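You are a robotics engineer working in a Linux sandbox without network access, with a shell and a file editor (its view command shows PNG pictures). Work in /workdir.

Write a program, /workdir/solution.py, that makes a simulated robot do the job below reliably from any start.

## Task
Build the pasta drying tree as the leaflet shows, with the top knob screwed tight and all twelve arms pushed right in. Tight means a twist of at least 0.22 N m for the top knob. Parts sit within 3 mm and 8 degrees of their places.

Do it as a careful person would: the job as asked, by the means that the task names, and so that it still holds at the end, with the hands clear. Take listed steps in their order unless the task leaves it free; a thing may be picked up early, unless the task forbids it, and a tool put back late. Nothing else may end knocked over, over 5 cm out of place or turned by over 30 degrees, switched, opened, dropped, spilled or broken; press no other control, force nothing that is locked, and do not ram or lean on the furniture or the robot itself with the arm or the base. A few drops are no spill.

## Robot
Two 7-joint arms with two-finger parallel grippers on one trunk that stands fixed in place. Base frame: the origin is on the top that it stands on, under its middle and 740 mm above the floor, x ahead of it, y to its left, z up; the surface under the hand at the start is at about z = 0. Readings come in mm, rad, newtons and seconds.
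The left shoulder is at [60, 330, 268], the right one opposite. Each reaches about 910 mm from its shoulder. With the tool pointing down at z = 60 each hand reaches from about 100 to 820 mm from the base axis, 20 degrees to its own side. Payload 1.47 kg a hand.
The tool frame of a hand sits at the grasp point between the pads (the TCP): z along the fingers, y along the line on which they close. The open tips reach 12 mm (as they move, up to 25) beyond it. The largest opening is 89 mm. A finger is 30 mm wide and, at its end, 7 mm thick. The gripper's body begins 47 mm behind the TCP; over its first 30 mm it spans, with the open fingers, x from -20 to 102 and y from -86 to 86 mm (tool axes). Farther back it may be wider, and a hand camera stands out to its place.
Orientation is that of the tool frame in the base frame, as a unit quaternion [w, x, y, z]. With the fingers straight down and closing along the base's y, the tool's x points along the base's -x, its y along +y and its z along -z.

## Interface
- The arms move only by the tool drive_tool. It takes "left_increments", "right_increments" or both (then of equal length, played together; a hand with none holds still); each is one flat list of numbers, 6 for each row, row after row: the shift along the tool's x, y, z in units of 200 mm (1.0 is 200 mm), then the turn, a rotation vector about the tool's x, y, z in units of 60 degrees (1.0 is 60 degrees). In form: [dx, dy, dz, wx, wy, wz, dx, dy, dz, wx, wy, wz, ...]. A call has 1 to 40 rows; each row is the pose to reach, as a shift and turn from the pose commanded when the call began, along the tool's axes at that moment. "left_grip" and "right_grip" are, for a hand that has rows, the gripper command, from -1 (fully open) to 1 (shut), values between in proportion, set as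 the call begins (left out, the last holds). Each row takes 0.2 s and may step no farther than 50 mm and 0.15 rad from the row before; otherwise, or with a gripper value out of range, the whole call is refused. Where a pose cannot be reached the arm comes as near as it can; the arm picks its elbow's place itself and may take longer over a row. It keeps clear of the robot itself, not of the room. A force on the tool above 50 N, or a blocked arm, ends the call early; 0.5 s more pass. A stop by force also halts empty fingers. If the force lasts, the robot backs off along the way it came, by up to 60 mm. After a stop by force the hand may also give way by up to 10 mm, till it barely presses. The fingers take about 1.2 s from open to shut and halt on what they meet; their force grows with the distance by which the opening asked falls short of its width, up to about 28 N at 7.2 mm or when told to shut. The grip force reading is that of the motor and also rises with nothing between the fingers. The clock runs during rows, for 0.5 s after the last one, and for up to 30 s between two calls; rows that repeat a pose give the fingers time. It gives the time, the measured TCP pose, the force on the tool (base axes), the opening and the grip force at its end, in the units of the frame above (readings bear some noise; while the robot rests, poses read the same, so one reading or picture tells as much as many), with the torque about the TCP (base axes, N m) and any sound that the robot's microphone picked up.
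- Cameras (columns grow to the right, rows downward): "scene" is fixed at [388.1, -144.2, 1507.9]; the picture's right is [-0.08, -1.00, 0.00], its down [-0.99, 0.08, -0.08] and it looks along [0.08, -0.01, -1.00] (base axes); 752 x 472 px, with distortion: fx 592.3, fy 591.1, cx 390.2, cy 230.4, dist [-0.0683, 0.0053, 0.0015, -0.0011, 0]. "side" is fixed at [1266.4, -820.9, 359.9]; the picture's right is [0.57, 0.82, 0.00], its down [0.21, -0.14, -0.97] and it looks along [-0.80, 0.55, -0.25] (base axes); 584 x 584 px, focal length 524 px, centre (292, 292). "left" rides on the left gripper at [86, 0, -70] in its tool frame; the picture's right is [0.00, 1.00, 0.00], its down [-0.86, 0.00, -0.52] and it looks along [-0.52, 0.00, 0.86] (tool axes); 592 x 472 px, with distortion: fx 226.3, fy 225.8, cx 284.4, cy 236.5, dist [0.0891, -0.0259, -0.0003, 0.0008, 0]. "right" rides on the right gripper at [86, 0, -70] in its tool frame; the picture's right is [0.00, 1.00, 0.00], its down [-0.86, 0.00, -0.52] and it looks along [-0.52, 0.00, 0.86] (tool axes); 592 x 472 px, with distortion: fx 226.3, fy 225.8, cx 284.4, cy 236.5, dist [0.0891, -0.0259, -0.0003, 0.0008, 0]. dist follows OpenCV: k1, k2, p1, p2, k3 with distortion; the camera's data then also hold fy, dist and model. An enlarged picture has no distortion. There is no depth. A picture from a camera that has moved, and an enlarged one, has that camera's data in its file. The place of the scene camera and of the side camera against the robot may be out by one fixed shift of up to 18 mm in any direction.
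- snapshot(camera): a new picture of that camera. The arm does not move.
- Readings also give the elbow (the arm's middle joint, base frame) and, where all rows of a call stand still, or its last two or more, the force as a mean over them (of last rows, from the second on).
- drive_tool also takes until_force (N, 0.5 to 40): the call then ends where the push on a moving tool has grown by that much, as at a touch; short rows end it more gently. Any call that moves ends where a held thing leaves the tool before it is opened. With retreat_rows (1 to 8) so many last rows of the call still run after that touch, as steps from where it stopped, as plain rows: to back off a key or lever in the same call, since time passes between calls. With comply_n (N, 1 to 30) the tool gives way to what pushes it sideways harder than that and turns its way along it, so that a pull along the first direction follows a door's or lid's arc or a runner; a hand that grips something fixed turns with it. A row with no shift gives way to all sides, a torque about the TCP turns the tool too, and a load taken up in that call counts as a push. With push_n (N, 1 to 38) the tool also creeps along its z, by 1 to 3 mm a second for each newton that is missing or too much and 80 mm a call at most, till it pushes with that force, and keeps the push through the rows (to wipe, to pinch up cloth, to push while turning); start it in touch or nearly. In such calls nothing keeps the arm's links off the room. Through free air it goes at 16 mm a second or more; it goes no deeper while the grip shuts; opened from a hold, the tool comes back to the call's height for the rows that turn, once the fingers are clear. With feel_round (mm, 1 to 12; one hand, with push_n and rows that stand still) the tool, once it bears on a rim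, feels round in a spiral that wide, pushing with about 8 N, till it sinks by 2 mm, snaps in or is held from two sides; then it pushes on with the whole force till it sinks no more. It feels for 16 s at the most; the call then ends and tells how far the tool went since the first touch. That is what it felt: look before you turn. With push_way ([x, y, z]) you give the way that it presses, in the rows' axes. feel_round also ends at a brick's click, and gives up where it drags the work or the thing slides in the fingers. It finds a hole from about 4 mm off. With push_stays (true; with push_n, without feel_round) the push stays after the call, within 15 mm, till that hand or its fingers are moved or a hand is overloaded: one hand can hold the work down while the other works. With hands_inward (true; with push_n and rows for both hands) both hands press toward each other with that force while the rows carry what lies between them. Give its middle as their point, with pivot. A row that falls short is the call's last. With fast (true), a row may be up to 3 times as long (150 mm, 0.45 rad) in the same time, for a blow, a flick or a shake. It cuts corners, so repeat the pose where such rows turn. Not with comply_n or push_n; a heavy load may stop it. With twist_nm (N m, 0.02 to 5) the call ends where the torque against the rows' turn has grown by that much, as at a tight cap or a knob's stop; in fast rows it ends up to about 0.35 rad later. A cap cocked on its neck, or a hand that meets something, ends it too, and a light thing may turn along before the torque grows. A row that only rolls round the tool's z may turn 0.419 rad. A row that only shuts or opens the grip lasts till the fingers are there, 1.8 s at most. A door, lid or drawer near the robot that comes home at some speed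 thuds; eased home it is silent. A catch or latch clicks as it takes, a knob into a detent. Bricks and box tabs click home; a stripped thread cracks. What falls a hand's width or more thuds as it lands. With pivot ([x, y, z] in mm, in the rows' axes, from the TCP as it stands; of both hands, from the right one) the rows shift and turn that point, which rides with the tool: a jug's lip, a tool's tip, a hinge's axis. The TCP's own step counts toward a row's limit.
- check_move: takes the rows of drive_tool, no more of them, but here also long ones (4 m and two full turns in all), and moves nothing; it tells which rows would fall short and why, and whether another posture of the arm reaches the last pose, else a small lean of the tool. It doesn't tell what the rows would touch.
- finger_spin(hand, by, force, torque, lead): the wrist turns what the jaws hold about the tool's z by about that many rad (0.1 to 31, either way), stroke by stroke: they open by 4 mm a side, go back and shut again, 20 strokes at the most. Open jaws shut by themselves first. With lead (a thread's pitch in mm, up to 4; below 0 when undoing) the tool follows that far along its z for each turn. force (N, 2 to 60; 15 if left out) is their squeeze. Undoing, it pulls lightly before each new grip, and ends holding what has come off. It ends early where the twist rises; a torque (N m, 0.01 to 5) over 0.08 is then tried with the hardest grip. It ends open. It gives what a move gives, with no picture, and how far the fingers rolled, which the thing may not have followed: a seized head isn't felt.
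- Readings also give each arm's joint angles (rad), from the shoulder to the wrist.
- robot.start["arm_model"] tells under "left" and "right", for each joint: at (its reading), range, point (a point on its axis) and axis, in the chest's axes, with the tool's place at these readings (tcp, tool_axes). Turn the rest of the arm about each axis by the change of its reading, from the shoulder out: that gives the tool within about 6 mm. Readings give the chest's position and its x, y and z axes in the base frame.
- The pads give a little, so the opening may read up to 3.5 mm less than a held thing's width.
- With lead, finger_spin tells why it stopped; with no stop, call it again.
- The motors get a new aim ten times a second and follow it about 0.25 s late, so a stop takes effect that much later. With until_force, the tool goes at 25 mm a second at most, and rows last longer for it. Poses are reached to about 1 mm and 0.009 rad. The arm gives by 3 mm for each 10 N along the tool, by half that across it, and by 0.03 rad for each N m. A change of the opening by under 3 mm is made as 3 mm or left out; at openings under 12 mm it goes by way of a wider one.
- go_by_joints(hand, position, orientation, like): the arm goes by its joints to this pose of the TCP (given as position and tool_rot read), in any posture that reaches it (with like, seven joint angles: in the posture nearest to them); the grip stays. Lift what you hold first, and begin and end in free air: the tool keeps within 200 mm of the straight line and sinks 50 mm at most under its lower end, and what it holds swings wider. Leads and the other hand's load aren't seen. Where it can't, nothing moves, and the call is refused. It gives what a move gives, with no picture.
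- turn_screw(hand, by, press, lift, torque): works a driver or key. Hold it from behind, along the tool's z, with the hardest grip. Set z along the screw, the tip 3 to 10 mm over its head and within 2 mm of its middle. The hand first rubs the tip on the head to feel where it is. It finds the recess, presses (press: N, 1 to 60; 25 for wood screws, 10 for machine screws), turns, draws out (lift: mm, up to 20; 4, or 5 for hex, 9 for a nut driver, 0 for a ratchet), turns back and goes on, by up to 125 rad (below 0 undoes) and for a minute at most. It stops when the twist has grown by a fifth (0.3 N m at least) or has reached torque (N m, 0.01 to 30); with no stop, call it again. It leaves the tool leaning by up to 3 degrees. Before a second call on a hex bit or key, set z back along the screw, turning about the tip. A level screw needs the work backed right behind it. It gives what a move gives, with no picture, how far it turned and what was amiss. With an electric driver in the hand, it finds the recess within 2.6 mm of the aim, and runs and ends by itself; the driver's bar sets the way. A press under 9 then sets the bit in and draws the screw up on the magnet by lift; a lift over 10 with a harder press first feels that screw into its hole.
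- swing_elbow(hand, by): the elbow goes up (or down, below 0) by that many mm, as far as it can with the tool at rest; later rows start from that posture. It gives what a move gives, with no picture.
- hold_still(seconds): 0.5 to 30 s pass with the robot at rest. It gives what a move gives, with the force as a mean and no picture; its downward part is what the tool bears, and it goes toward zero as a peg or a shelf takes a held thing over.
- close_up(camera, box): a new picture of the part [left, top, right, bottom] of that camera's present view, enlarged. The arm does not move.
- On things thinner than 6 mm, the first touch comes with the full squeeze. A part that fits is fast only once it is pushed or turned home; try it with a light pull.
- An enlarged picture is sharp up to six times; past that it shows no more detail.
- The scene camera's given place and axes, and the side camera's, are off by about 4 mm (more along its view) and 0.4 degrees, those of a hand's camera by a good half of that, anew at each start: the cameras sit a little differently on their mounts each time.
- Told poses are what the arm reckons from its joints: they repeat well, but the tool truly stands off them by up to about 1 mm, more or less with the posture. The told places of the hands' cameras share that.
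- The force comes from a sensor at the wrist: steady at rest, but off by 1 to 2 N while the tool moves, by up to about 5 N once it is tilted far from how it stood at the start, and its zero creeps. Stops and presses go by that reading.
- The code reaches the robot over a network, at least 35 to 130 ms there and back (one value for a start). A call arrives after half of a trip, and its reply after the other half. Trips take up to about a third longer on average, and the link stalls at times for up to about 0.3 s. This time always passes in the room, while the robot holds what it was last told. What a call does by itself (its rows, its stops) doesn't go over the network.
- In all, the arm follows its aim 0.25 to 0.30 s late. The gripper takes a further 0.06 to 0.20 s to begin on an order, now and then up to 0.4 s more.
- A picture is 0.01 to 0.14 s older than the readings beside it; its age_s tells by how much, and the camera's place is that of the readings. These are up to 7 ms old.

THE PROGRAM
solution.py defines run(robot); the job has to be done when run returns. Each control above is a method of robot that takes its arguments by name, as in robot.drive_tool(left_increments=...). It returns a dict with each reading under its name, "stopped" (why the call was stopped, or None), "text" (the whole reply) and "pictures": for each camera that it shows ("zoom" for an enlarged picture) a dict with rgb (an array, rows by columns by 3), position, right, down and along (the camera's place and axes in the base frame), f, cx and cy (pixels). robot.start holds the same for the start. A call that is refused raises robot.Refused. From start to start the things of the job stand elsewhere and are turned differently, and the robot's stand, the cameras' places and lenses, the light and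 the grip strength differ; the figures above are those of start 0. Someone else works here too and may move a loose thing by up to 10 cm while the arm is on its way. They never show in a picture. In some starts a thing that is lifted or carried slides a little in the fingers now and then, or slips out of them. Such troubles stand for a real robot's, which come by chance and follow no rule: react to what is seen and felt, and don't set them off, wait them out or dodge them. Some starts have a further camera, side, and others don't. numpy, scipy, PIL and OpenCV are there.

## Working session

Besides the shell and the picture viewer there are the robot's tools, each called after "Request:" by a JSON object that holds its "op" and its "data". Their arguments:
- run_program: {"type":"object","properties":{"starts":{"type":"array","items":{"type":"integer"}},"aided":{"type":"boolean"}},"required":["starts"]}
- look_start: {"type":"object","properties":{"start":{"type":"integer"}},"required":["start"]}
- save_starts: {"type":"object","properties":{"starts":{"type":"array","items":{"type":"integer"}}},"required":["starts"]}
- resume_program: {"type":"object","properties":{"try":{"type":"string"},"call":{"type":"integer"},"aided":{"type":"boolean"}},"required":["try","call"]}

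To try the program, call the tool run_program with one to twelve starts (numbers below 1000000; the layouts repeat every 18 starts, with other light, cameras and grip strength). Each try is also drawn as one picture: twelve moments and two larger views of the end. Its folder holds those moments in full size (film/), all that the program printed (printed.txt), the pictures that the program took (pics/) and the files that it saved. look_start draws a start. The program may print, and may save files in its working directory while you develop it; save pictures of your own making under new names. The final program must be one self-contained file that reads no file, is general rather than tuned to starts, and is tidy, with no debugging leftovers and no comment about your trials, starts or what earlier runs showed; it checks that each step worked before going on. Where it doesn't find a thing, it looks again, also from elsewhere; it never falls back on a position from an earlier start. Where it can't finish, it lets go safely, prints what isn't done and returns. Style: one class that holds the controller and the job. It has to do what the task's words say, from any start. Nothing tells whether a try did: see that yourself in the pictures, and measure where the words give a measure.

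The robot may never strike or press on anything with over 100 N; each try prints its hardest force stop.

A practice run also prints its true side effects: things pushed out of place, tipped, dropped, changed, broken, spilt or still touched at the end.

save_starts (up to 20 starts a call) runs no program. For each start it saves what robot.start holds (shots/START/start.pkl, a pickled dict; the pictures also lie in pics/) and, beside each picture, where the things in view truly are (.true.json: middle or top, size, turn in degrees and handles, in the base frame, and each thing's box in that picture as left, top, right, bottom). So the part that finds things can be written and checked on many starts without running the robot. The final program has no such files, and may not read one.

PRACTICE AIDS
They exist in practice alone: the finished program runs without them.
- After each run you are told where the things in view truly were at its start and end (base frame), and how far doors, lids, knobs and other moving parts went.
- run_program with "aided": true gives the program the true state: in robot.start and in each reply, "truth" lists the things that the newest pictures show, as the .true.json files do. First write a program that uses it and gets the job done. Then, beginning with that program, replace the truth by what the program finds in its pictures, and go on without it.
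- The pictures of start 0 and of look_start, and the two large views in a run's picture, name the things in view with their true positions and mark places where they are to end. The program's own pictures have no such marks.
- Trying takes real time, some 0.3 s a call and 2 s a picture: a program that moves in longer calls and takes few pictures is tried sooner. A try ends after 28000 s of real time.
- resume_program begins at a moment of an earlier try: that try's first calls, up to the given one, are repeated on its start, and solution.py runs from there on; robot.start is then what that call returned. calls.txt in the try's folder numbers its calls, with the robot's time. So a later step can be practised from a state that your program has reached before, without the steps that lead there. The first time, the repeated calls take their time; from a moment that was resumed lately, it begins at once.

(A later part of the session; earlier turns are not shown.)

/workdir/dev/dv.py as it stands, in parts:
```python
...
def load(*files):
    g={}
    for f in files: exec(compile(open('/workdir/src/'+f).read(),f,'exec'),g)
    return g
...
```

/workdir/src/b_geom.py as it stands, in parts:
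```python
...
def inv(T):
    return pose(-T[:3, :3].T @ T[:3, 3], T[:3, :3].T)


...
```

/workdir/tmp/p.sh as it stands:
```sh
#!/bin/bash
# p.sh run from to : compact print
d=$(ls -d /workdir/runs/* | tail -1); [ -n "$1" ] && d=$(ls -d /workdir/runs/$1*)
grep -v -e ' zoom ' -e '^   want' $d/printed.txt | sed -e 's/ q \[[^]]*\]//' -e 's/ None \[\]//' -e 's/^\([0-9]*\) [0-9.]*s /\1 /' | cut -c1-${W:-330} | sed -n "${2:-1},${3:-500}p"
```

View /workdir/start0/pics/000_scene.png

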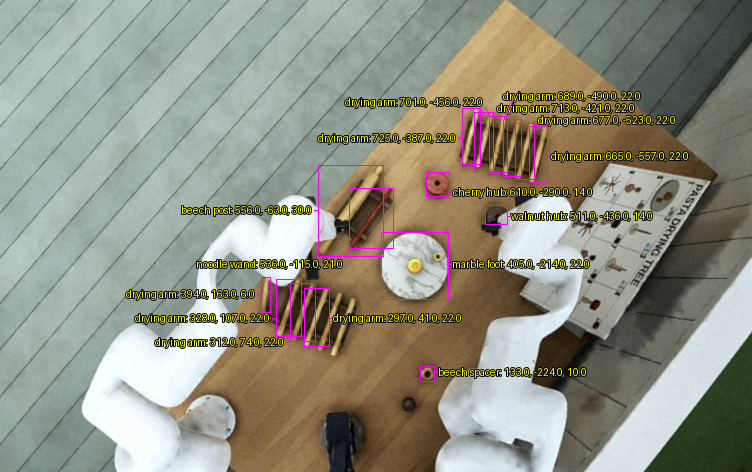

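View /workdir/tmp/lay.png

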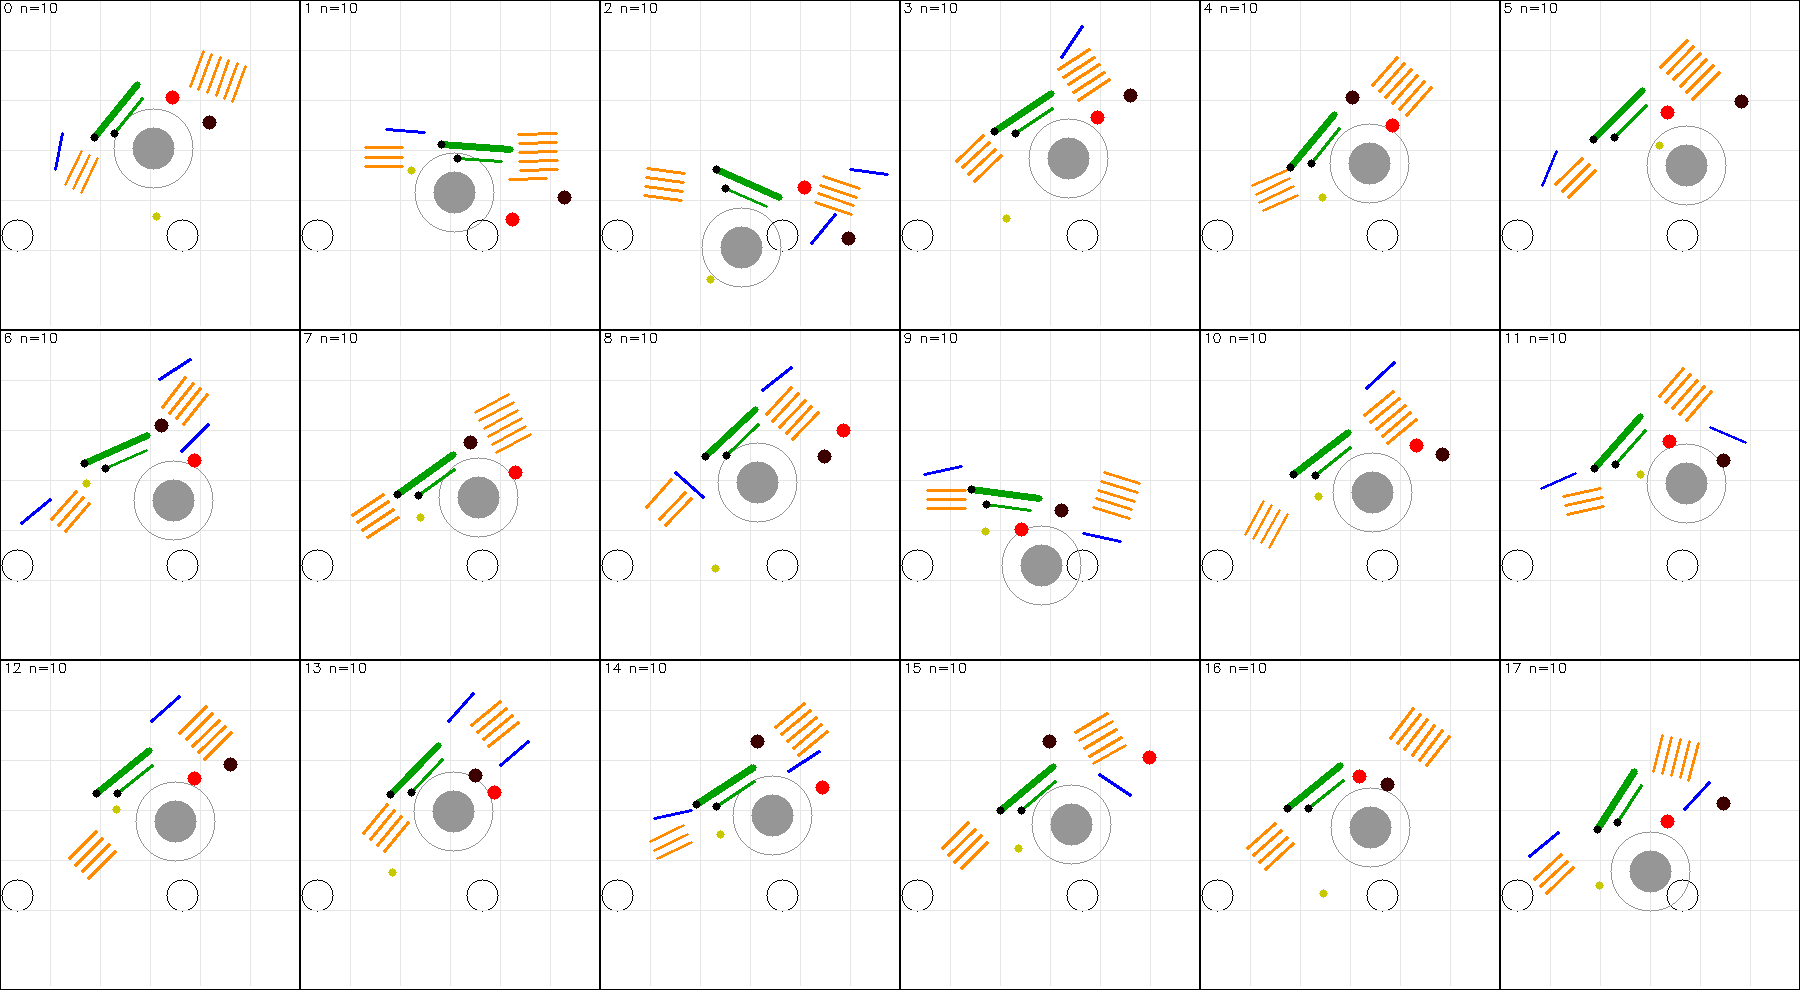

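```bash
cd /workdir && cat dev/lib.py | sed -n 1,200p | grep -n -A14 -e 'def both' -e 'def rows' -e 'def mv' | cut -c1-260; W=250 tmp/p.sh 012 1 70
```

```text
31:    def rows(s,h,poses,step=40,ang=0.13):
32-        p0,R0=s.cmd[h]; out=[]; pp,Rp=p0,R0
33-        for p,R in poses:
34-            p=np.asarray(p,float); w=Rot.from_matrix(Rp.T@R).as_rotvec()
35-            n=max(1,int(np.ceil(max(np.linalg.norm(p-pp)/step,np.linalg.norm(w)/ang))))
36-            for i in range(1,n+1): out.append((pp+(p-pp)*i/n,Rp@rv(w*i/n)))
37-            pp,Rp=p,R
38-        return out
39-    def flat(s,h,rows):
40-        p0,R0=s.cmd[h]
41-        return [float(v) for p,R in rows for v in np.r_[R0.T@(p-p0)/200,Rot.from_matrix(R0.T@R).as_rotvec()/(np.pi/3)]]
42-    def move(s,h,p,R=None,grip=None,step=40,ang=0.13,hold=0,verbose=True,**k):
43-        R=s.cmd[h][1] if R is None else R
44-        rows=s.rows(h,[(p,R)],step,ang); rows+= [rows[-1]]*hold
45-        while rows:
--
86:    def mv(s,h,T,**k): return s.move(h,T[:3,3],T[:3,:3],**k)
87-    def gt(s,h,T): return s.go(h,T[:3,3],T[:3,:3])
88-    def grip(s,h,w,hold=0): 
89-        return s.move(h,s.cmd[h][0],grip=1. if w<=0 else 1-w/44.6,hold=hold)
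90-    def shift(s,h,d,**k): return s.move(h,s.cmd[h][0]+np.array(d,float),**k)
91-    def see(s,h,body,T,sig,P=None,r=40,search=True,p=None,name=None):
92-        p=p or view(s.zoom(h,T[:3,3] if P is None else put(T,P),r))
93-        x,q=fit(lambda x:[(body,inv(p['T'])@T@nudge(x),p)],sig,search=search,dbg=[])
94-        cv2.imwrite(f'fit{s.n:03d}.png',p['dbg']); print('   fit',np.round(x[:3],2),np.round(np.degrees(x[3:]),2),round(q,2))
95-        return T@nudge(x),p
96-from parts import *
97-np.set_printoptions(precision=2,suppress=True,linewidth=200)
98-def tr(b,*names):
99-    b.snap('scene'); r=b.call('hold_still',seconds=.5)
100-    print([(t['name'],t['centre'],t['yaw'],t['tilt']) for t in r.get('truth',[]) if any(n in t['name'] for n in names) and (t['centre'][2]>30 or 'foot' in t['name'])])
--
103:def both(b,C,hold=1,grip=None):
104-    kw={}
105-    for h in C:
106-        L=C[h] if isinstance(C[h],list) else [C[h]]
107-        rows=[(T[:3,3],T[:3,:3]) for T in L+[L[-1]]*hold]; kw[h+'_increments']=b.flat(h,rows); b.cmd[h]=rows[-1]
108-        if grip is not None: kw[h+'_grip']=1-grip/44.6
109-    r=b.call('drive_tool',**kw)
110-    for h in C: DATA.append(dict(h=h,n=b.n,cmd=pose(*b.cmd[h]),T=b.T(h),q=r[h+'_joint angles'],F=r[h+'_force'],M=r[h+'_torque']))
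111-    pickle.dump(DATA,open('data.pkl','wb'))
112-    extra=[l for l in r['text'].split('\n') if not l.startswith(('left_','right_','chest','t:','left joints','right joints'))]
113-    if r['stopped'] or extra: print(r['stopped'],extra)
114-    return r
   path z [381. 385. 388. 389. 389. 388. 386. 381. 376. 369. 360. 350.]
1 t=361.2 right [561.0, -400.3, 349.8] aim [ 560 -400  350] F [-0.3, -0.3, 0.1] T [0.03, -0.06, 0.01] op 51.9 0.1
   path z [350. 346. 343. 341. 339. 337. 336. 335. 335. 334. 334. 334.]
2 t=362.7 right [661.6, -426.6, 333.9] aim [ 661.2 -426.4  334. ] F [-0.5, -0.3, -0.4] T [0.0, -0.07, 0.05] op 51.9 0.0
3 t=364.1 right [660.8, -426.0, 333.8] aim [ 661.6 -426.6  333.9] F [-0.5, -0.8, -0.5] T [0.07, -0.08, 0.08] op 24.0 0.0
4 t=366.3 right [661.0, -426.5, 63.9] aim [ 661.2 -426.4   64. ] F [-0.6, -0.7, -0.7] T [0.03, -0.1, 0.08] op 24.0 0.1
   fit [-0.63  0.   -0.03] [-0.    0.49  0.  ] 0.89
6 t=367.6 right [660.7, -426.6, 35.8] aim [ 661.  -426.6   34. ] F [-0.4, 0.3, 2.2] T [-0.03, 0.0, 0.02] op 24.0 0.2
7 t=369.6 right [661.7, -426.6, 35.6] aim [ 661.  -426.6   34. ] F [0.3, 0.3, 2.4] T [-0.06, -0.06, 0.02] op 12.0 28.2
8 t=371.8 right [659.7, -426.0, 334.0] aim [ 661.  -426.6  334. ] F [-0.1, -0.6, -0.8] T [0.05, -0.04, 0.06] op 12.0 28.1
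   fit [-0.66  0.   -1.31] [-0.03  0.21  0.  ] 0.8
   path z [300. 301. 303. 305. 307. 310. 313. 316. 320. 324. 329. 334.]
10 t=373.7 left [237.3, 88.7, 334.0] aim [237.8  89.2 334. ] F [-1.0, 0.5, 0.0] T [-0.06, -0.11, 0.02] op 88.8 0.0
11 t=375.7 left [237.8, 89.2, 333.7] aim [237.3  88.7 334. ] F [-0.6, 0.0, 0.2] T [0.0, -0.07, 0.03] op 24.3 0.1
12 t=378.6 left [237.7, 89.3, 64.1] aim [237.8  89.2  64. ] F [-0.2, 0.1, 0.2] T [0.01, -0.03, 0.01] op 24.3 0.0
   fit [-0.28  0.   -1.02] [-0.  -0.7 -0. ] 0.65
14 t=380.1 left [239.7, 89.8, 35.2] aim [239.6  89.6  34. ] F [-2.4, 1.8, 5.9] T [0.01, 0.08, -0.01] op 24.3 0.5
15 t=382.1 left [240.8, 89.2, 35.0] aim [239.6  89.6  34. ] F [-1.0, -1.0, 3.9] T [-0.05, -0.02, 0.01] op 12.0 28.0
16 t=384.4 left [239.8, 90.4, 334.2] aim [239.6  89.6 334. ] F [-0.6, 0.1, 0.0] T [0.01, -0.07, 0.02] op 12.0 27.4
   fit [-0.63  0.   -0.66] [-0.01 -0.41 -0.  ] 0.8
   path z [334. 324. 314. 306. 299. 294. 291. 291. 293. 297. 304. 314.]
18 t=386.3 right [598.5, -482.5, 307.9] aim [ 598.2 -482.   307.8] F [-0.6, -0.3, -0.3] T [0.02, -0.09, 0.04] op 12.0 28.3
19 t=388.1 right [534.6, -505.7, 293.1] aim [ 534.7 -505.4  292.6] F [-0.8, -0.7, -0.2] T [0.09, -0.11, 0.0] op 12.0 28.1
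20 t=389.9 right [479.1, -504.4, 293.8] aim [ 479.3 -504.6  293.7] F [-0.4, -0.6, 0.2] T [0.07, -0.06, -0.02] op 12.0 27.8
21 t=391.7 right [436.3, -490.8, 313.6] aim [ 436.2 -490.7  313.5] F [-0.3, 0.1, 0.5] T [-0.05, -0.07, -0.01] op 12.0 28.0
22 t=392.9 right [413.9, -440.8, 236.5] aim [ 413.8 -440.4  236.5] F [-0.6, -0.5, 0.4] T [0.02, -0.1, -0.05] op 12.0 27.7
   fit [-1.45  0.   -0.11] [-0.01  0.08  0.  ] 0.88
   fit [-0.74 -1.22 -0.  ] [-0.   -0.    0.83] 0.65
24 t=394.0 right [411.0, -426.7, 236.3] aim [ 410.9 -427.3  236.5] F [-0.6, -0.1, 0.0] T [-0.01, -0.1, -0.04] op 12.0 28.0
   path z [334. 336. 337. 338. 338. 337. 336. 333. 329. 325. 319. 313.]
25 t=395.8 left [268.7, -116.2, 313.1] aim [ 268.8 -116.   313. ] F [-0.6, 0.2, -0.3] T [-0.02, -0.07, 0.03] op 12.0 27.6
26 t=397.1 left [290.9, -166.0, 235.7] aim [ 291.1 -166.2  236. ] F [-0.4, 0.2, 0.0] T [-0.01, -0.05, 0.02] op 12.0 28.0
   fit [ 0.07  0.   -0.  ] [-0.03 -0.18 -0.  ] 0.81
   fit [1.58 1.66 0.  ] [0.   0.   0.24] 0.6
28 t=398.2 left [296.7, -179.3, 236.1] aim [ 296.7 -179.3  235.9] F [-0.6, 0.3, 0.0] T [-0.03, -0.08, 0.02] op 12.0 28.1
29 33  | r [ 0.7 -0.3 33.2 -0.1 -0.2  0.1] F [-0. -0. -0.] O [0. 0.] | l [ 1.3  0.4 33.2  0.1 -0.7 -0.1] F [ 0. -0.  0.] O [0. 0.]
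30 32.7  | r [ 0.7 -0.3 33.2 -0.1 -0.2  0.1] F [-0. -0. -0.] O [0. 0.] | l [-0.1  0.1 33.2 -0.   0.1 -0.1] F [ 0. -0.  0.] O [0. 0.]
31 31.200000000000003  | r [-1.  -0.6 31.1 -0.1  0.4  0.1] F [0.2 0.6 0. ] O [0. 0.] | l [ 0.2  0.  31.1  0.   0.1 -0. ] F [-0.2  0.1  0. ] O [0. 0.]
32 30.900000000000002  | r [-0.8 -0.5 31.2 -0.   0.2  0.1] F [0.2 0.3 0. ] O [0. 0.] | l [ 0.1 -0.2 31.1 -0.   0.1 -0.1] F [-0.2  0.1  0.3] O [0. 0.]
33 29.400000000000002  | r [ 0.1  0.8 29.1  0.1 -0.1 -0.6] F [-0.2  0.4  0.1] O [0. 0.] | l [-0.3  0.1 29.7  0.1  0.1 -0.1] F [-0.1  0.1  0.1] O [0. 0.]
34 27.900000000000002  | r [ 0.3  0.5 27.4  0.  -0.1  0.3] F [-0.3  0.4  0.1] O [0. 0.] | l [ 0.4 -0.3 27.9 -0.   0.1 -0.1] F [-0.3  0.3 -0.1] O [0. 0.]
35 26.400000000000002  | r [ 0.3 -0.2 26.6  0.3 -0.1 -0.3] F [-0.2 -0.2 -0. ] O [0. 0.] | l [-0.4 -0.  26.2  0.1 -0.  -0.1] F [-0.3  0.1 -0. ] O [0. 0.]
36 24.900000000000002  | r [ 0.7  0.2 24.7 -0.1 -0.2  0.3] F [-0.1 -0.5  0.3] O [0. 0.] | l [-0.3 -0.5 25.4 -0.2 -0.   0.5] F [-0.2  0.2  0.3] O [0. 0.]
37 23.400000000000002  | r [-0.8  0.2 23.5  0.2  0.5  0.1] F [-0.2  0.1 -0. ] O [0. 0.] | l [-0.3 -0.2 23.3 -0.1  0.1 -0. ] F [-0.2 -0.1  0.3] O [0. 0.]
38 21.900000000000002  | r [-0.4 -0.  22.9 -0.2  0.1 -0.4] F [-1.   0.7  3.7] O [0. 0.] | l [-0.5  0.1 23.3  0.  -0.  -0. ] F [-0.9  0.6  3.3] O [0. 0.]
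39 20.400000000000002  | r [-0.6  0.4 23.6 -0.3 -0.   0.1] F [-1.6  1.   6.9] O [-0.1  0. ] | l [-0.1  0.3 22.5 -0.1 -0.1  0. ] F [-0.6  1.7  7.4] O [-0.1  0. ]
40 18.900000000000002  | r [ 0.1  0.4 23.5 -0.5 -0.   0.2] F [-1.5  0.6  9.3] O [-0.1  0. ] | l [-0.5 -0.7 22.4 -0.   0.1 -0.1] F [-0.8  1.5  9.3] O [-0.1  0. ]
41 17.400000000000002  | r [-0.2  0.4 24.1 -0.1 -0.3  0. ] F [-1.   0.7 13. ] O [-0.1  0. ] | l [ 0.2 -1.  21.6 -0.2  0.  -0.2] F [-0.5  1.7 13.4] O [-0.1  0. ]
42 15.900000000000002  | r [ 0.2  0.2 24.6 -0.  -0.3 -0. ] F [-1.2  1.3 15.8] O [-0.1  0. ] | l [-0.3 -1.3 21.1 -0.2  0.2  0.2] F [-0.3  2.2 16.5] O [-0.1  0. ]
43 15.600000000000001  | r [ 0.1 -0.1 24.7 -0.2 -0.3 -0. ] F [-1.4  1.1 16.1] O [-0.1  0. ] | l [ 0.2 -1.5 20.9 -0.4 -0.2  0.1] F [-0.4  1.2 16.7] O [-0.1  0. ]
44 15.3  | r [ 0.1  0.1 24.4  0.   0.2  0.2] F [-0.4  1.1 16.4] O [-0.1  0. ] | l [ 0.2 -1.4 21.2 -0.2 -0.1  0.1] F [-0.1  0.5 16.7] O [-0.1  0. ]
45 15.0  | r [-0.5  0.1 23.8  0.   0.2  0.2] F [-0.2  0.9 16.2] O [-0.1  0. ] | l [ 0.8 -1.5 21.5 -0.3 -0.2  0.1] F [-0.1 -0.1 16.6] O [-0.1  0. ]
46 14.7  | r [ 0.1  0.2 23.5  0.1 -0.1 -0.2] F [-0.6  1.2 16.4] O [-0.1  0. ] | l [ 0.1 -1.8 21.7 -0.2 -0.1 -0. ] F [ 0.3 -1.5 15.7] O [-0.1  0. ]
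47 14.399999999999999  | r [ 0.1  0.3 23.5  0.2 -0.  -0.1] F [-0.5  1.1 16.3] O [-0.1  0. ] | l [ 0.3 -1.5 21.6 -0.2 -0.  -0. ] F [ 0.3 -2.  15.6] O [-0.1  0. ]
48 14.099999999999998  | r [ 0.4  0.2 23.4 -0.5 -0.2 -0. ] F [ 0.1  1.3 18.1] O [-0.1  0. ] | l [-0.2 -1.4 21.6 -0.5 -0.1 -0.2] F [ 0.2 -2.7 17.4] O [-0.1  0. ]
49 13.799999999999997  | r [-0.7 -0.  23.1  0.   0.3 -0.2] F [-0.1  0.9 17.5] O [-0.1  0. ] | l [-0.3 -0.4 21.3 -0.  -0.2  0.1] F [ 0.  -3.  16.6] O [-0.1  0. ]
50 13.499999999999996  | r [-0.8  0.1 22.7  0.1  0.2  0.2] F [-0.6  1.  17.5] O [-0.1  0. ] | l [-0.1  0.4 21.6  0.4  0.4 -0.3] F [ 0.3 -2.7 16.6] O [-0.1  0. ]
51 13.199999999999996  | r [ 0.2 -0.  22.5  0.1 -0.4  0.2] F [-1.3  1.7 16.6] O [-0.1  0. ] | l [-1.5  0.7 20.8 -0.1  0.1  0.2] F [-0.5 -2.3 16.2] O [-0.1  0. ]
52 12.899999999999995  | r [ 0.4  0.  22.1 -0.1  0.1  0.2] F [-0.8  1.8 18.1] O [-0.1  0. ] | l [-0.4  1.  20.7 -0.   0.2  0.2] F [-0.5 -1.6 17.5] O [-0.1  0. ]
53 11.399999999999995  | r [ 0.1 -0.3 21.  -0.1 -0.1 -0.1] F [-1.1  0.9 19.4] O [-0.1  0. ] | l [ 0.2  1.2 19.   0.2  0.1 -0.2] F [-0.4 -0.5 18.7] O [-0.1  0. ]
54 11.099999999999994  | r [ 0.1 -0.3 21.1 -0.1 -0.3 -0.1] F [-0.7  0.5 19.3] O [-0.1  0. ] | l [ 0.4  1.1 18.1  0.3 -0.3  0.3] F [-0.4  0.4 19. ] O [-0.1  0. ]
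55 10.799999999999994  | r [-0.2 -0.4 20.9 -0.2  0.2 -0.2] F [-0.6  0.9 18.5] O [-0.1  0. ] | l [ 0.4  1.1 18.1  0.2 -0.3 -0.1] F [ 0.   0.6 18.3] O [-0.1  0. ]
56 10.499999999999993  | r [-0.5 -0.3 20.1 -0.1  0.1  0.2] F [ 0.3  0.7 18.5] O [-0.1  0. ] | l [ 0.4  1.6 16.8  0.5  0.2  0. ] F [ 0.3  1.1 19.2] O [-0.1  0. ]
57 10.199999999999992  | r [-0.3 -0.6 19.5  0.2 -0.  -0.1] F [-0.1  0.3 18.2] O [-0.1  0. ] | l [-0.7  1.2 17.1  0.1  0.3 -0.1] F [ 0.2  1.7 18.9] O [-0.1  0. ]
58 9.899999999999991  | r [ 0.2 -0.6 18.9 -0.1 -0.  -0. ] F [-0.1 -2.  17.8] O [-0.1  0. ] | l [-0.7  1.2 16.7  0.2  0.3 -0.1] F [-0.   2.6 19.4] O [-0.1  0. ]
59 9.59999999999999  | r [ 0.2 -0.6 19.  -0.1 -0.  -0. ] F [-0.5 -2.  18.3] O [-0.1  0. ] | l [-0.4  0.8 16.2  0.3 -0.1  0.2] F [-0.4  2.7 20. ] O [-0.1  0. ]
60 9.29999999999999  | r [ 0.2 -0.6 19.1 -0.1 -0.  -0. ] F [-0.4 -1.9 18.4] O [-0.1  0. ] | l [-0.2 -0.7 16.  -0.2  0.1  0.1] F [-0.7  3.1 20.3] O [-0.1  0. ]
61 8.99999999999999  | r [-0.7  0.1 18.9 -0.1 -0.  -0.1] F [-0.6 -3.2 19.3] O [-0.1  0. ] | l [ 0.1 -1.7 15.8 -0.3 -0.1 -0.4] F [-0.6  1.9 20.5] O [-0.1  0. ]
62 8.699999999999989  | r [-0.8  0.3 18.1  0.   0.4  0. ] F [-0.  -1.5 18.3] O [-0.1  0. ] | l [ 0.3 -2.  16.1 -0.2 -0.2  0.2] F [-0.1  0.6 18.7] O [-0.1  0. ]
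63 8.399999999999988  | r [-0.1  0.4 18.   0.2 -0.2  0.2] F [-0.8 -1.4 18.6] O [-0.1  0. ] | l [-0.1 -1.8 15.5 -0.4 -0.   0.2] F [-0.9 -0.6 19.3] O [-0.1  0. ]
```

```bash
cd /workdir && sed -n 1,85p dev/lib.py | cut -c1-240
```

```text
import numpy as np, cv2, pickle, time
from kin import *
from scipy.spatial.transform import Rotation as Rot
def q2R(q): return Rot.from_quat([q[1],q[2],q[3],q[0]]).as_matrix()
def R2q(R):
    x,y,z,w=Rot.from_matrix(R).as_quat(); return [w,x,y,z]
def rv(v): return Rot.from_rotvec(v).as_matrix()
def unit(v): v=np.asarray(v,float); return v/np.linalg.norm(v)
def down(xdeg,tilt=0):
    """tool down, tool x pointing to heading xdeg; tilt leans z toward +x (deg)"""
    a=np.radians(xdeg); x=np.array([np.cos(a),np.sin(a),0]); z=np.array([0,0,-1.]); 
    return np.c_[x,np.cross(z,x),z]@rv([0,np.radians(tilt),0])
def proj(p,P):
    P=np.atleast_2d(P)-p['position']
    x=P@p['right']/(P@p['along']); y=P@p['down']/(P@p['along'])
    if 'dist' in p:
        k1,k2,p1,p2,k3=p['dist']; r=x*x+y*y; s=1+k1*r+k2*r*r+k3*r**3
        x,y=x*s+2*p1*x*y+p2*(r+2*x*x), y*s+p1*(r+2*y*y)+2*p2*x*y
    return np.c_[p['cx']+p['f']*x,p['cy']+p.get('fy',p['f'])*y]
class Bot:
    def __init__(s,robot):
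        s.r=robot; s.last=robot.start; s.cmd={h:s.pose(h) for h in('left','right')}
        s.pics=pickle.load(open('/workdir/shots/12/start.pkl','rb'))['pictures']; s.pics.update(robot.start.get('pictures') or {}); s.n=0
    def pose(s,h): return np.array(s.last[h+'_position']),q2R(s.last[h+'_tool_rot'])
    def call(s,name,**k):
        t=time.time(); r=getattr(s.r,name)(**k); s.n+=1
        if 'left_position' in r: s.last=r
        s.pics.update(r.get('pictures') or {})
        s.dt=time.time()-t
        return r
    def rows(s,h,poses,step=40,ang=0.13):
        p0,R0=s.cmd[h]; out=[]; pp,Rp=p0,R0
        for p,R in poses:
            p=np.asarray(p,float); w=Rot.from_matrix(Rp.T@R).as_rotvec()
            n=max(1,int(np.ceil(max(np.linalg.norm(p-pp)/step,np.linalg.norm(w)/ang))))
            for i in range(1,n+1): out.append((pp+(p-pp)*i/n,Rp@rv(w*i/n)))
            pp,Rp=p,R
        return out
    def flat(s,h,rows):
        p0,R0=s.cmd[h]
        return [float(v) for p,R in rows for v in np.r_[R0.T@(p-p0)/200,Rot.from_matrix(R0.T@R).as_rotvec()/(np.pi/3)]]
    def move(s,h,p,R=None,grip=None,step=40,ang=0.13,hold=0,verbose=True,**k):
        R=s.cmd[h][1] if R is None else R
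        rows=s.rows(h,[(p,R)],step,ang); rows+= [rows[-1]]*hold
        while rows:
            part,rows=rows[:40],rows[40:]
            kw={h+'_increments':s.flat(h,part)}
            if grip is not None: kw[h+'_grip']=grip
            r=s.call('drive_tool',**kw,**k)
            s.cmd[h]=part[-1]
            if r['stopped'] or k or 'out of reach' in r['text']: 
                s.cmd[h]=s.pose(h)
                if r['stopped']: break
        if verbose: s.show(h,r,p)
        return r
    def show(s,h,r,p=None):
        print(s.n,f"{s.dt:.1f}s t={r['t']}",h,r[h+'_position'],'aim',None if p is None else np.round(p,1),'F',r[h+'_force'],'T',r[h+'_torque'],'op',r[h+'_opening'],r[h+'_grasp_force'],'q',r[h+'_joint angles'],r['stopped'],[l for l in r['tex
    def joints(s,h,p,R,like=None):
        k={} if like is None else {'like':[float(v) for v in like]}
        r=s.call('go_by_joints',hand=h,position=[float(v) for v in p],orientation=[float(v) for v in R2q(R)],**k)
        s.cmd[h]=s.pose(h); s.show(h,r,p); return r
    def snap(s,c): return s.call('snapshot',camera=c)['pictures'][c]
    def cam(s,c):
        p=dict(s.pics[c])
        if c in('left','right'):
            t,R=s.pose(c); a=np.radians(31.2)
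            p.update(position=t+R@[86,0,-70],right=R@[0,1,0],down=R@[-np.cos(a),0,-np.sin(a)],along=R@[-np.sin(a),0,np.cos(a)])
        return p
    def zoom(s,c,P,r):
        p=s.cam(c); u=proj(p,P)[0]; d=(np.asarray(P)-p['position'])@p['along']; h=r*p['f']/d
        H,W=p['rgb'].shape[:2]; w=h*W/H
        box=[max(0,u[0]-w),max(0,u[1]-h),min(W,u[0]+w),min(H,u[1]+h)]
        r=s.call('close_up',camera=c,box=[float(b) for b in box]); print(s.n,f'{s.dt:.1f}s zoom',c,np.round(box),r['text'])
        return r['pictures']['zoom']
    def go(s,h,p,R):
        q0=np.array(s.last[h+'_joint angles']); q=best(h,p,R,q0); print('   want',None if q is None else q.round(3).tolist())
        n=int(np.ceil(np.abs(q-q0).max()/1.0)); P=frames(h,q0+np.linspace(0,1,12)[:,None]*(q-q0))[0][:,7]; print('   path z',P[:,2].round())
        for i in range(1,n):
            qi=q0+(q-q0)*i/n; s.joints(h,*fk(h,qi),qi)
        return s.joints(h,p,R,q)
    def look(s,h,P,xdeg,tilt,dist,r,off=-0.25):
        R=down(xdeg,tilt); P=np.array(P,float)
        ray=R@unit([off,0,1]); p=P-dist*ray-R@[86,0,-70]
        s.go(h,p,R); return s.zoom(h,P,r)
    def T(s,h): return pose(*s.pose(h))
```

```bash
cd /workdir && ls runs/012_start12 && head -c 2500 runs/012_start12/calls.txt; python3 - <<'E'
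import pickle,numpy as np
from scipy.spatial.transform import Rotation as R
np.set_printoptions(precision=2,suppress=True,linewidth=200)
D=pickle.load(open('/workdir/runs/012_start12/data.pkl','rb'))
for d in [d for d in D if d['h']=='right'][:46]:
    E=np.linalg.inv(d['cmd'])@d['T']
    print(d['n'],(d['T'][:3,3]-d['cmd'][:3,3]),np.degrees(R.from_matrix(E[:3,:3]).as_rotvec()),np.array(d['F']),np.array(d['M']))
E
```

```text
calls.txt
data.pkl
film
film.png
fit005.png
fit009.png
fit013.png
fit017.png
fit023.png
fit027.png
pics
printed.txt
solution.py
1 3.4 s go_by_joints
2 6.2 s go_by_joints
3 8.4 s drive_tool
4 9.4 s drive_tool
5 9.5 s close_up
6 10.7 s drive_tool
7 12.7 s drive_tool
8 14.1 s drive_tool
9 14.2 s close_up
10 15.5 s drive_tool
11 18.8 s go_by_joints
12 19.8 s drive_tool
13 19.9 s close_up
14 21.0 s drive_tool
15 22.0 s drive_tool
16 23.0 s drive_tool
17 24.0 s drive_tool
18 25.0 s drive_tool
19 26.0 s drive_tool
20 27.0 s drive_tool
21 28.0 s drive_tool
22 29.0 s drive_tool
23 30.0 s drive_tool
24 31.0 s drive_tool
25 32.0 s drive_tool
26 33.0 s drive_tool
27 34.0 s drive_tool
28 35.0 s drive_tool
29 36.0 s drive_tool
30 37.0 s drive_tool
31 37.1 s close_up
32 37.1 s close_up
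33 39.4 s drive_tool
34 40.6 s drive_tool
35 42.0 s drive_tool
36 43.4 s drive_tool
37 46.8 s go_by_joints
38 47.9 s drive_tool
39 48.0 s close_up
40 49.5 s drive_tool
41 51.5 s drive_tool
42 52.8 s drive_tool
43 52.9 s close_up
44 56.6 s go_by_joints
45 58.0 s drive_tool
46 58.0 s close_up
47 59.3 s drive_tool
48 60.3 s drive_tool
49 61.3 s drive_tool
50 62.3 s drive_tool
51 63.3 s drive_tool
52 64.3 s drive_tool
53 65.3 s drive_tool
54 66.3 s drive_tool
55 67.3 s drive_tool
56 68.3 s drive_tool
57 70.1 s drive_tool
58 71.1 s drive_tool
59 73.0 s drive_tool
60 73.0 s snapshot
61 74.1 s hold_still
62 76.4 s go_by_joints
63 77.8 s drive_tool
64 80.0 s drive_tool
65 80.1 s close_up
66 81.9 s drive_tool
67 83.9 s drive_tool
68 86.3 s drive_tool
69 86.4 s close_up
70 88.7 s go_by_joints
71 88.7 s close_up
72 90.4 s drive_tool
73 91.4 s drive_tool
74 93.2 s drive_tool
75 94.2 s drive_tool
76 95.2 s drive_tool
77 96.2 s drive_tool
78 97.2 s drive_tool
79 98.2 s drive_tool
80 99.2 s drive_tool
81 100.2 s drive_tool
82 101.2 s drive_tool
83 102.2 s drive_tool
84 103.2 s drive_tool
85 104.2 s drive_tool
86 105.2 s drive_tool
87 106.2 s drive_tool
88 107.2 s drive_tool
89 108.2 s drive_tool
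90 109.2 s drive_tool
91 110.2 s drive_tool
92 110.2 s close_up
93 111.5 s drive_tool
94 112.9 s drive_tool
95 112.9 s snapshot
96 114.0 s hold_still
97 116.0 s go_by_joints
98 117.2 s drive_tool
99 119.4 s drive_tool
100 119.5 s close_up
101 121.3 s drive_tool
102 123.3 s drive_tool
103 125.7 s drive_tool
104 125.8 s close_up
105 127.8 s go_by_joints
106 127.8 s close_up
107 129.7 s drive_tool
108 130.7 s drive_tool
109 131.7 s drive_tool
110 132.7 s drive_tool
111 133.7 s drive_tool
112 134.7 s drive_tool
113 135.7 s drive_tool
114 136.7 s drive_tool
115 137.7 s drive_tool
116 138.7 s drive_tool
117 139.7 s drive_tool
118 140.7 s drive_29 [ 0.33  0.   -0.12] [-0.18 -0.11  0.16] [-0.5 -0.2  0. ] [ 0.   -0.09 -0.04]
30 [ 0.67 -0.15 -0.21] [-0.32 -0.2   0.29] [-0.5 -0.1 -0.1] [ 0.   -0.08 -0.03]
31 [ 0.01  0.21 -0.61] [-0.16 -0.26 -0.09] [-0.3 -0.1  0.5] [-0.03 -0.07 -0.02]
32 [-0.15 -0.28 -0.94] [-0.18 -0.29 -0.3 ] [-0.3 -0.1  0.2] [-0.02 -0.05 -0.02]
33 [-0.34  0.22 -0.28] [ 0.29 -0.18  0.19] [-0.7 -0.3  0.4] [ 0.   -0.11 -0.04]
34 [-0.42  0.43  0.08] [-0.13 -0.2   0.06] [-0.7 -0.4  0.4] [-0.04 -0.13 -0.04]
35 [ 0.01 -0.24 -0.73] [0.15 0.1  0.34] [-0.7 -0.2 -0.2] [ 0.01 -0.09 -0.04]
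36 [ 0.04  0.19 -0.2 ] [-0.3  -0.07  0.32] [-0.5 -0.5 -0.5] [-0.04 -0.11 -0.04]
37 [ 0.13 -0.08 -0.4 ] [-0.05  0.13 -0.12] [-0.7 -0.2  0.1] [-0.06 -0.08  0.01]
38 [ 0.28 -0.97 -0.09] [ 0.27 -0.08  0.11] [ 0.1 -3.9  0.6] [-0.02 -0.07  0.07]
39 [ 0.8  -3.1   0.81] [ 0.12 -0.34  0.04] [ 0.9 -7.1  0.9] [-0.11 -0.13  0.06]
40 [ 1.51 -4.19  1.89] [-0.07 -0.76 -0.03] [ 2.  -9.2  0.5] [-0.1  -0.11  0.07]
41 [ 1.75 -6.35  2.31] [-0.24 -0.79  0.24] [  4.1 -12.4   0.6] [-0.07 -0.19  0.  ]
42 [ 2.49 -8.23  2.44] [-0.34 -0.8   0.46] [  5.  -15.    1.2] [-0.16 -0.2  -0.01]
43 [ 2.44 -8.69  2.66] [-0.42 -0.98  0.68] [  5.  -15.3   1. ] [-0.13 -0.21  0.01]
44 [ 2.94 -8.54  2.57] [-0.5  -0.9   0.38] [  6.  -15.2   1. ] [-0.14 -0.18 -0.01]
45 [ 2.61 -8.36  2.55] [-0.58 -0.87  0.18] [  6.1 -15.    0.8] [-0.19 -0.24 -0.06]
46 [ 2.74 -8.28  2.53] [-0.45 -0.75  0.37] [  5.8 -15.3   1.1] [-0.1  -0.16 -0.07]
47 [ 3.06 -8.53  2.5 ] [-0.43 -0.61  0.4 ] [  5.9 -15.2   1. ] [-0.08 -0.17 -0.04]
48 [ 3.04 -8.56  3.57] [-0.56 -1.1   0.61] [  7.2 -16.5   1.2] [-0.2  -0.16 -0.06]
49 [ 3.06 -8.67  3.23] [-0.24 -0.96  0.43] [  6.8 -16.1   0.8] [-0.09 -0.16 -0.08]
50 [ 2.66 -8.75  3.12] [-0.34 -0.84  0.22] [  6.3 -16.3   0.9] [-0.1  -0.17 -0.07]
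51 [ 2.31 -9.07  2.92] [-0.68 -0.75  0.54] [  5.3 -15.8   1.6] [-0.12 -0.17 -0.01]
52 [ 2.86 -8.65  3.24] [-0.7  -0.9   0.35] [  6.4 -16.9   1.7] [-0.07 -0.13  0.01]
53 [ 2.9  -9.    3.06] [-0.69 -0.98  0.52] [  6.6 -18.2   0.8] [-0.04 -0.13  0.04]
54 [ 2.82 -9.56  2.95] [-0.74 -1.05  0.79] [  7.  -18.    0.4] [-0.05 -0.17 -0.05]
55 [ 3.11 -9.44  2.95] [-0.49 -1.24  0.68] [  6.7 -17.2   0.8] [-0.11 -0.18 -0.03]
56 [ 2.5  -9.19  2.72] [-0.72 -1.27  0.52] [  7.5 -16.8   0.6] [-0.18 -0.19 -0.08]
57 [ 2.25 -8.98  1.84] [-0.65 -1.09  0.61] [  7.  -16.7   0.2] [-0.22 -0.16 -0.03]
58 [ 2.42 -8.55  1.59] [-0.64 -1.21  0.65] [  6.9 -16.3  -2.1] [-0.46 -0.28 -0.01]
59 [ 2.75 -8.82  1.25] [-0.62 -1.28  0.69] [  6.7 -17.   -2.1] [-0.42 -0.29  0.  ]
60 [ 3.05 -9.1   0.9 ] [-0.61 -1.34  0.73] [  6.8 -17.   -2. ] [-0.46 -0.28  0.02]
61 [ 2.52 -9.49  1.36] [-0.51 -1.47  0.8 ] [  7.  -17.9  -3.3] [-0.44 -0.29  0.01]
62 [ 2.4  -8.94  1.55] [-0.34 -1.44  0.45] [  7.2 -16.8  -1.6] [-0.38 -0.27 -0.05]
63 [ 2.22 -9.3   1.46] [-0.6  -1.22  0.56] [  6.6 -17.4  -1.5] [-0.44 -0.23  0.07]
64 [ 2.34 -9.22  1.84] [-0.52 -1.25  0.77] [  6.3 -16.7  -1.5] [-0.29 -0.17  0.04]
65 [ 2.42 -9.37  2.33] [-0.59 -1.22  0.33] [  6.8 -17.5  -1. ] [-0.25 -0.18  0.  ]
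66 [ 2.67 -9.33  2.29] [-0.35 -0.87  0.25] [  6.3 -17.2   0.3] [-0.22 -0.22  0.01]
67 [  2.79 -10.35   2.55] [-0.33 -0.85  0.61] [  7.  -18.4  -0.8] [-0.25 -0.17  0.06]
68 [  3.03 -10.63   3.36] [-0.45 -1.1   0.23] [  7.6 -19.4   1.1] [-0.11 -0.07  0.06]
69 [  2.89 -10.93   3.26] [-0.67 -1.02  0.54] [  7.5 -19.2   1.6] [-0.17 -0.18  0.03]
70 [  3.35 -12.09   3.41] [-0.84 -1.26  0.57] [  9.1 -22.2   0.8] [-0.15 -0.19 -0.04]
71 [  4.29 -13.27   3.66] [-0.97 -1.62  0.59] [ 10.  -24.6   0.2] [-0.27 -0.22 -0.01]
76 [-0.8 -0.1  0. ] [-0.  0.  0.] [-0.3 -2.3  0.5] [ 0.02 -0.12 -0.05]
77 [-14.68 -47.95  -0.7 ] [-12.4    0.37  21.4 ] [-1.7 -4.1  0.9] [ 0.01 -0.05 -0.2 ]
```

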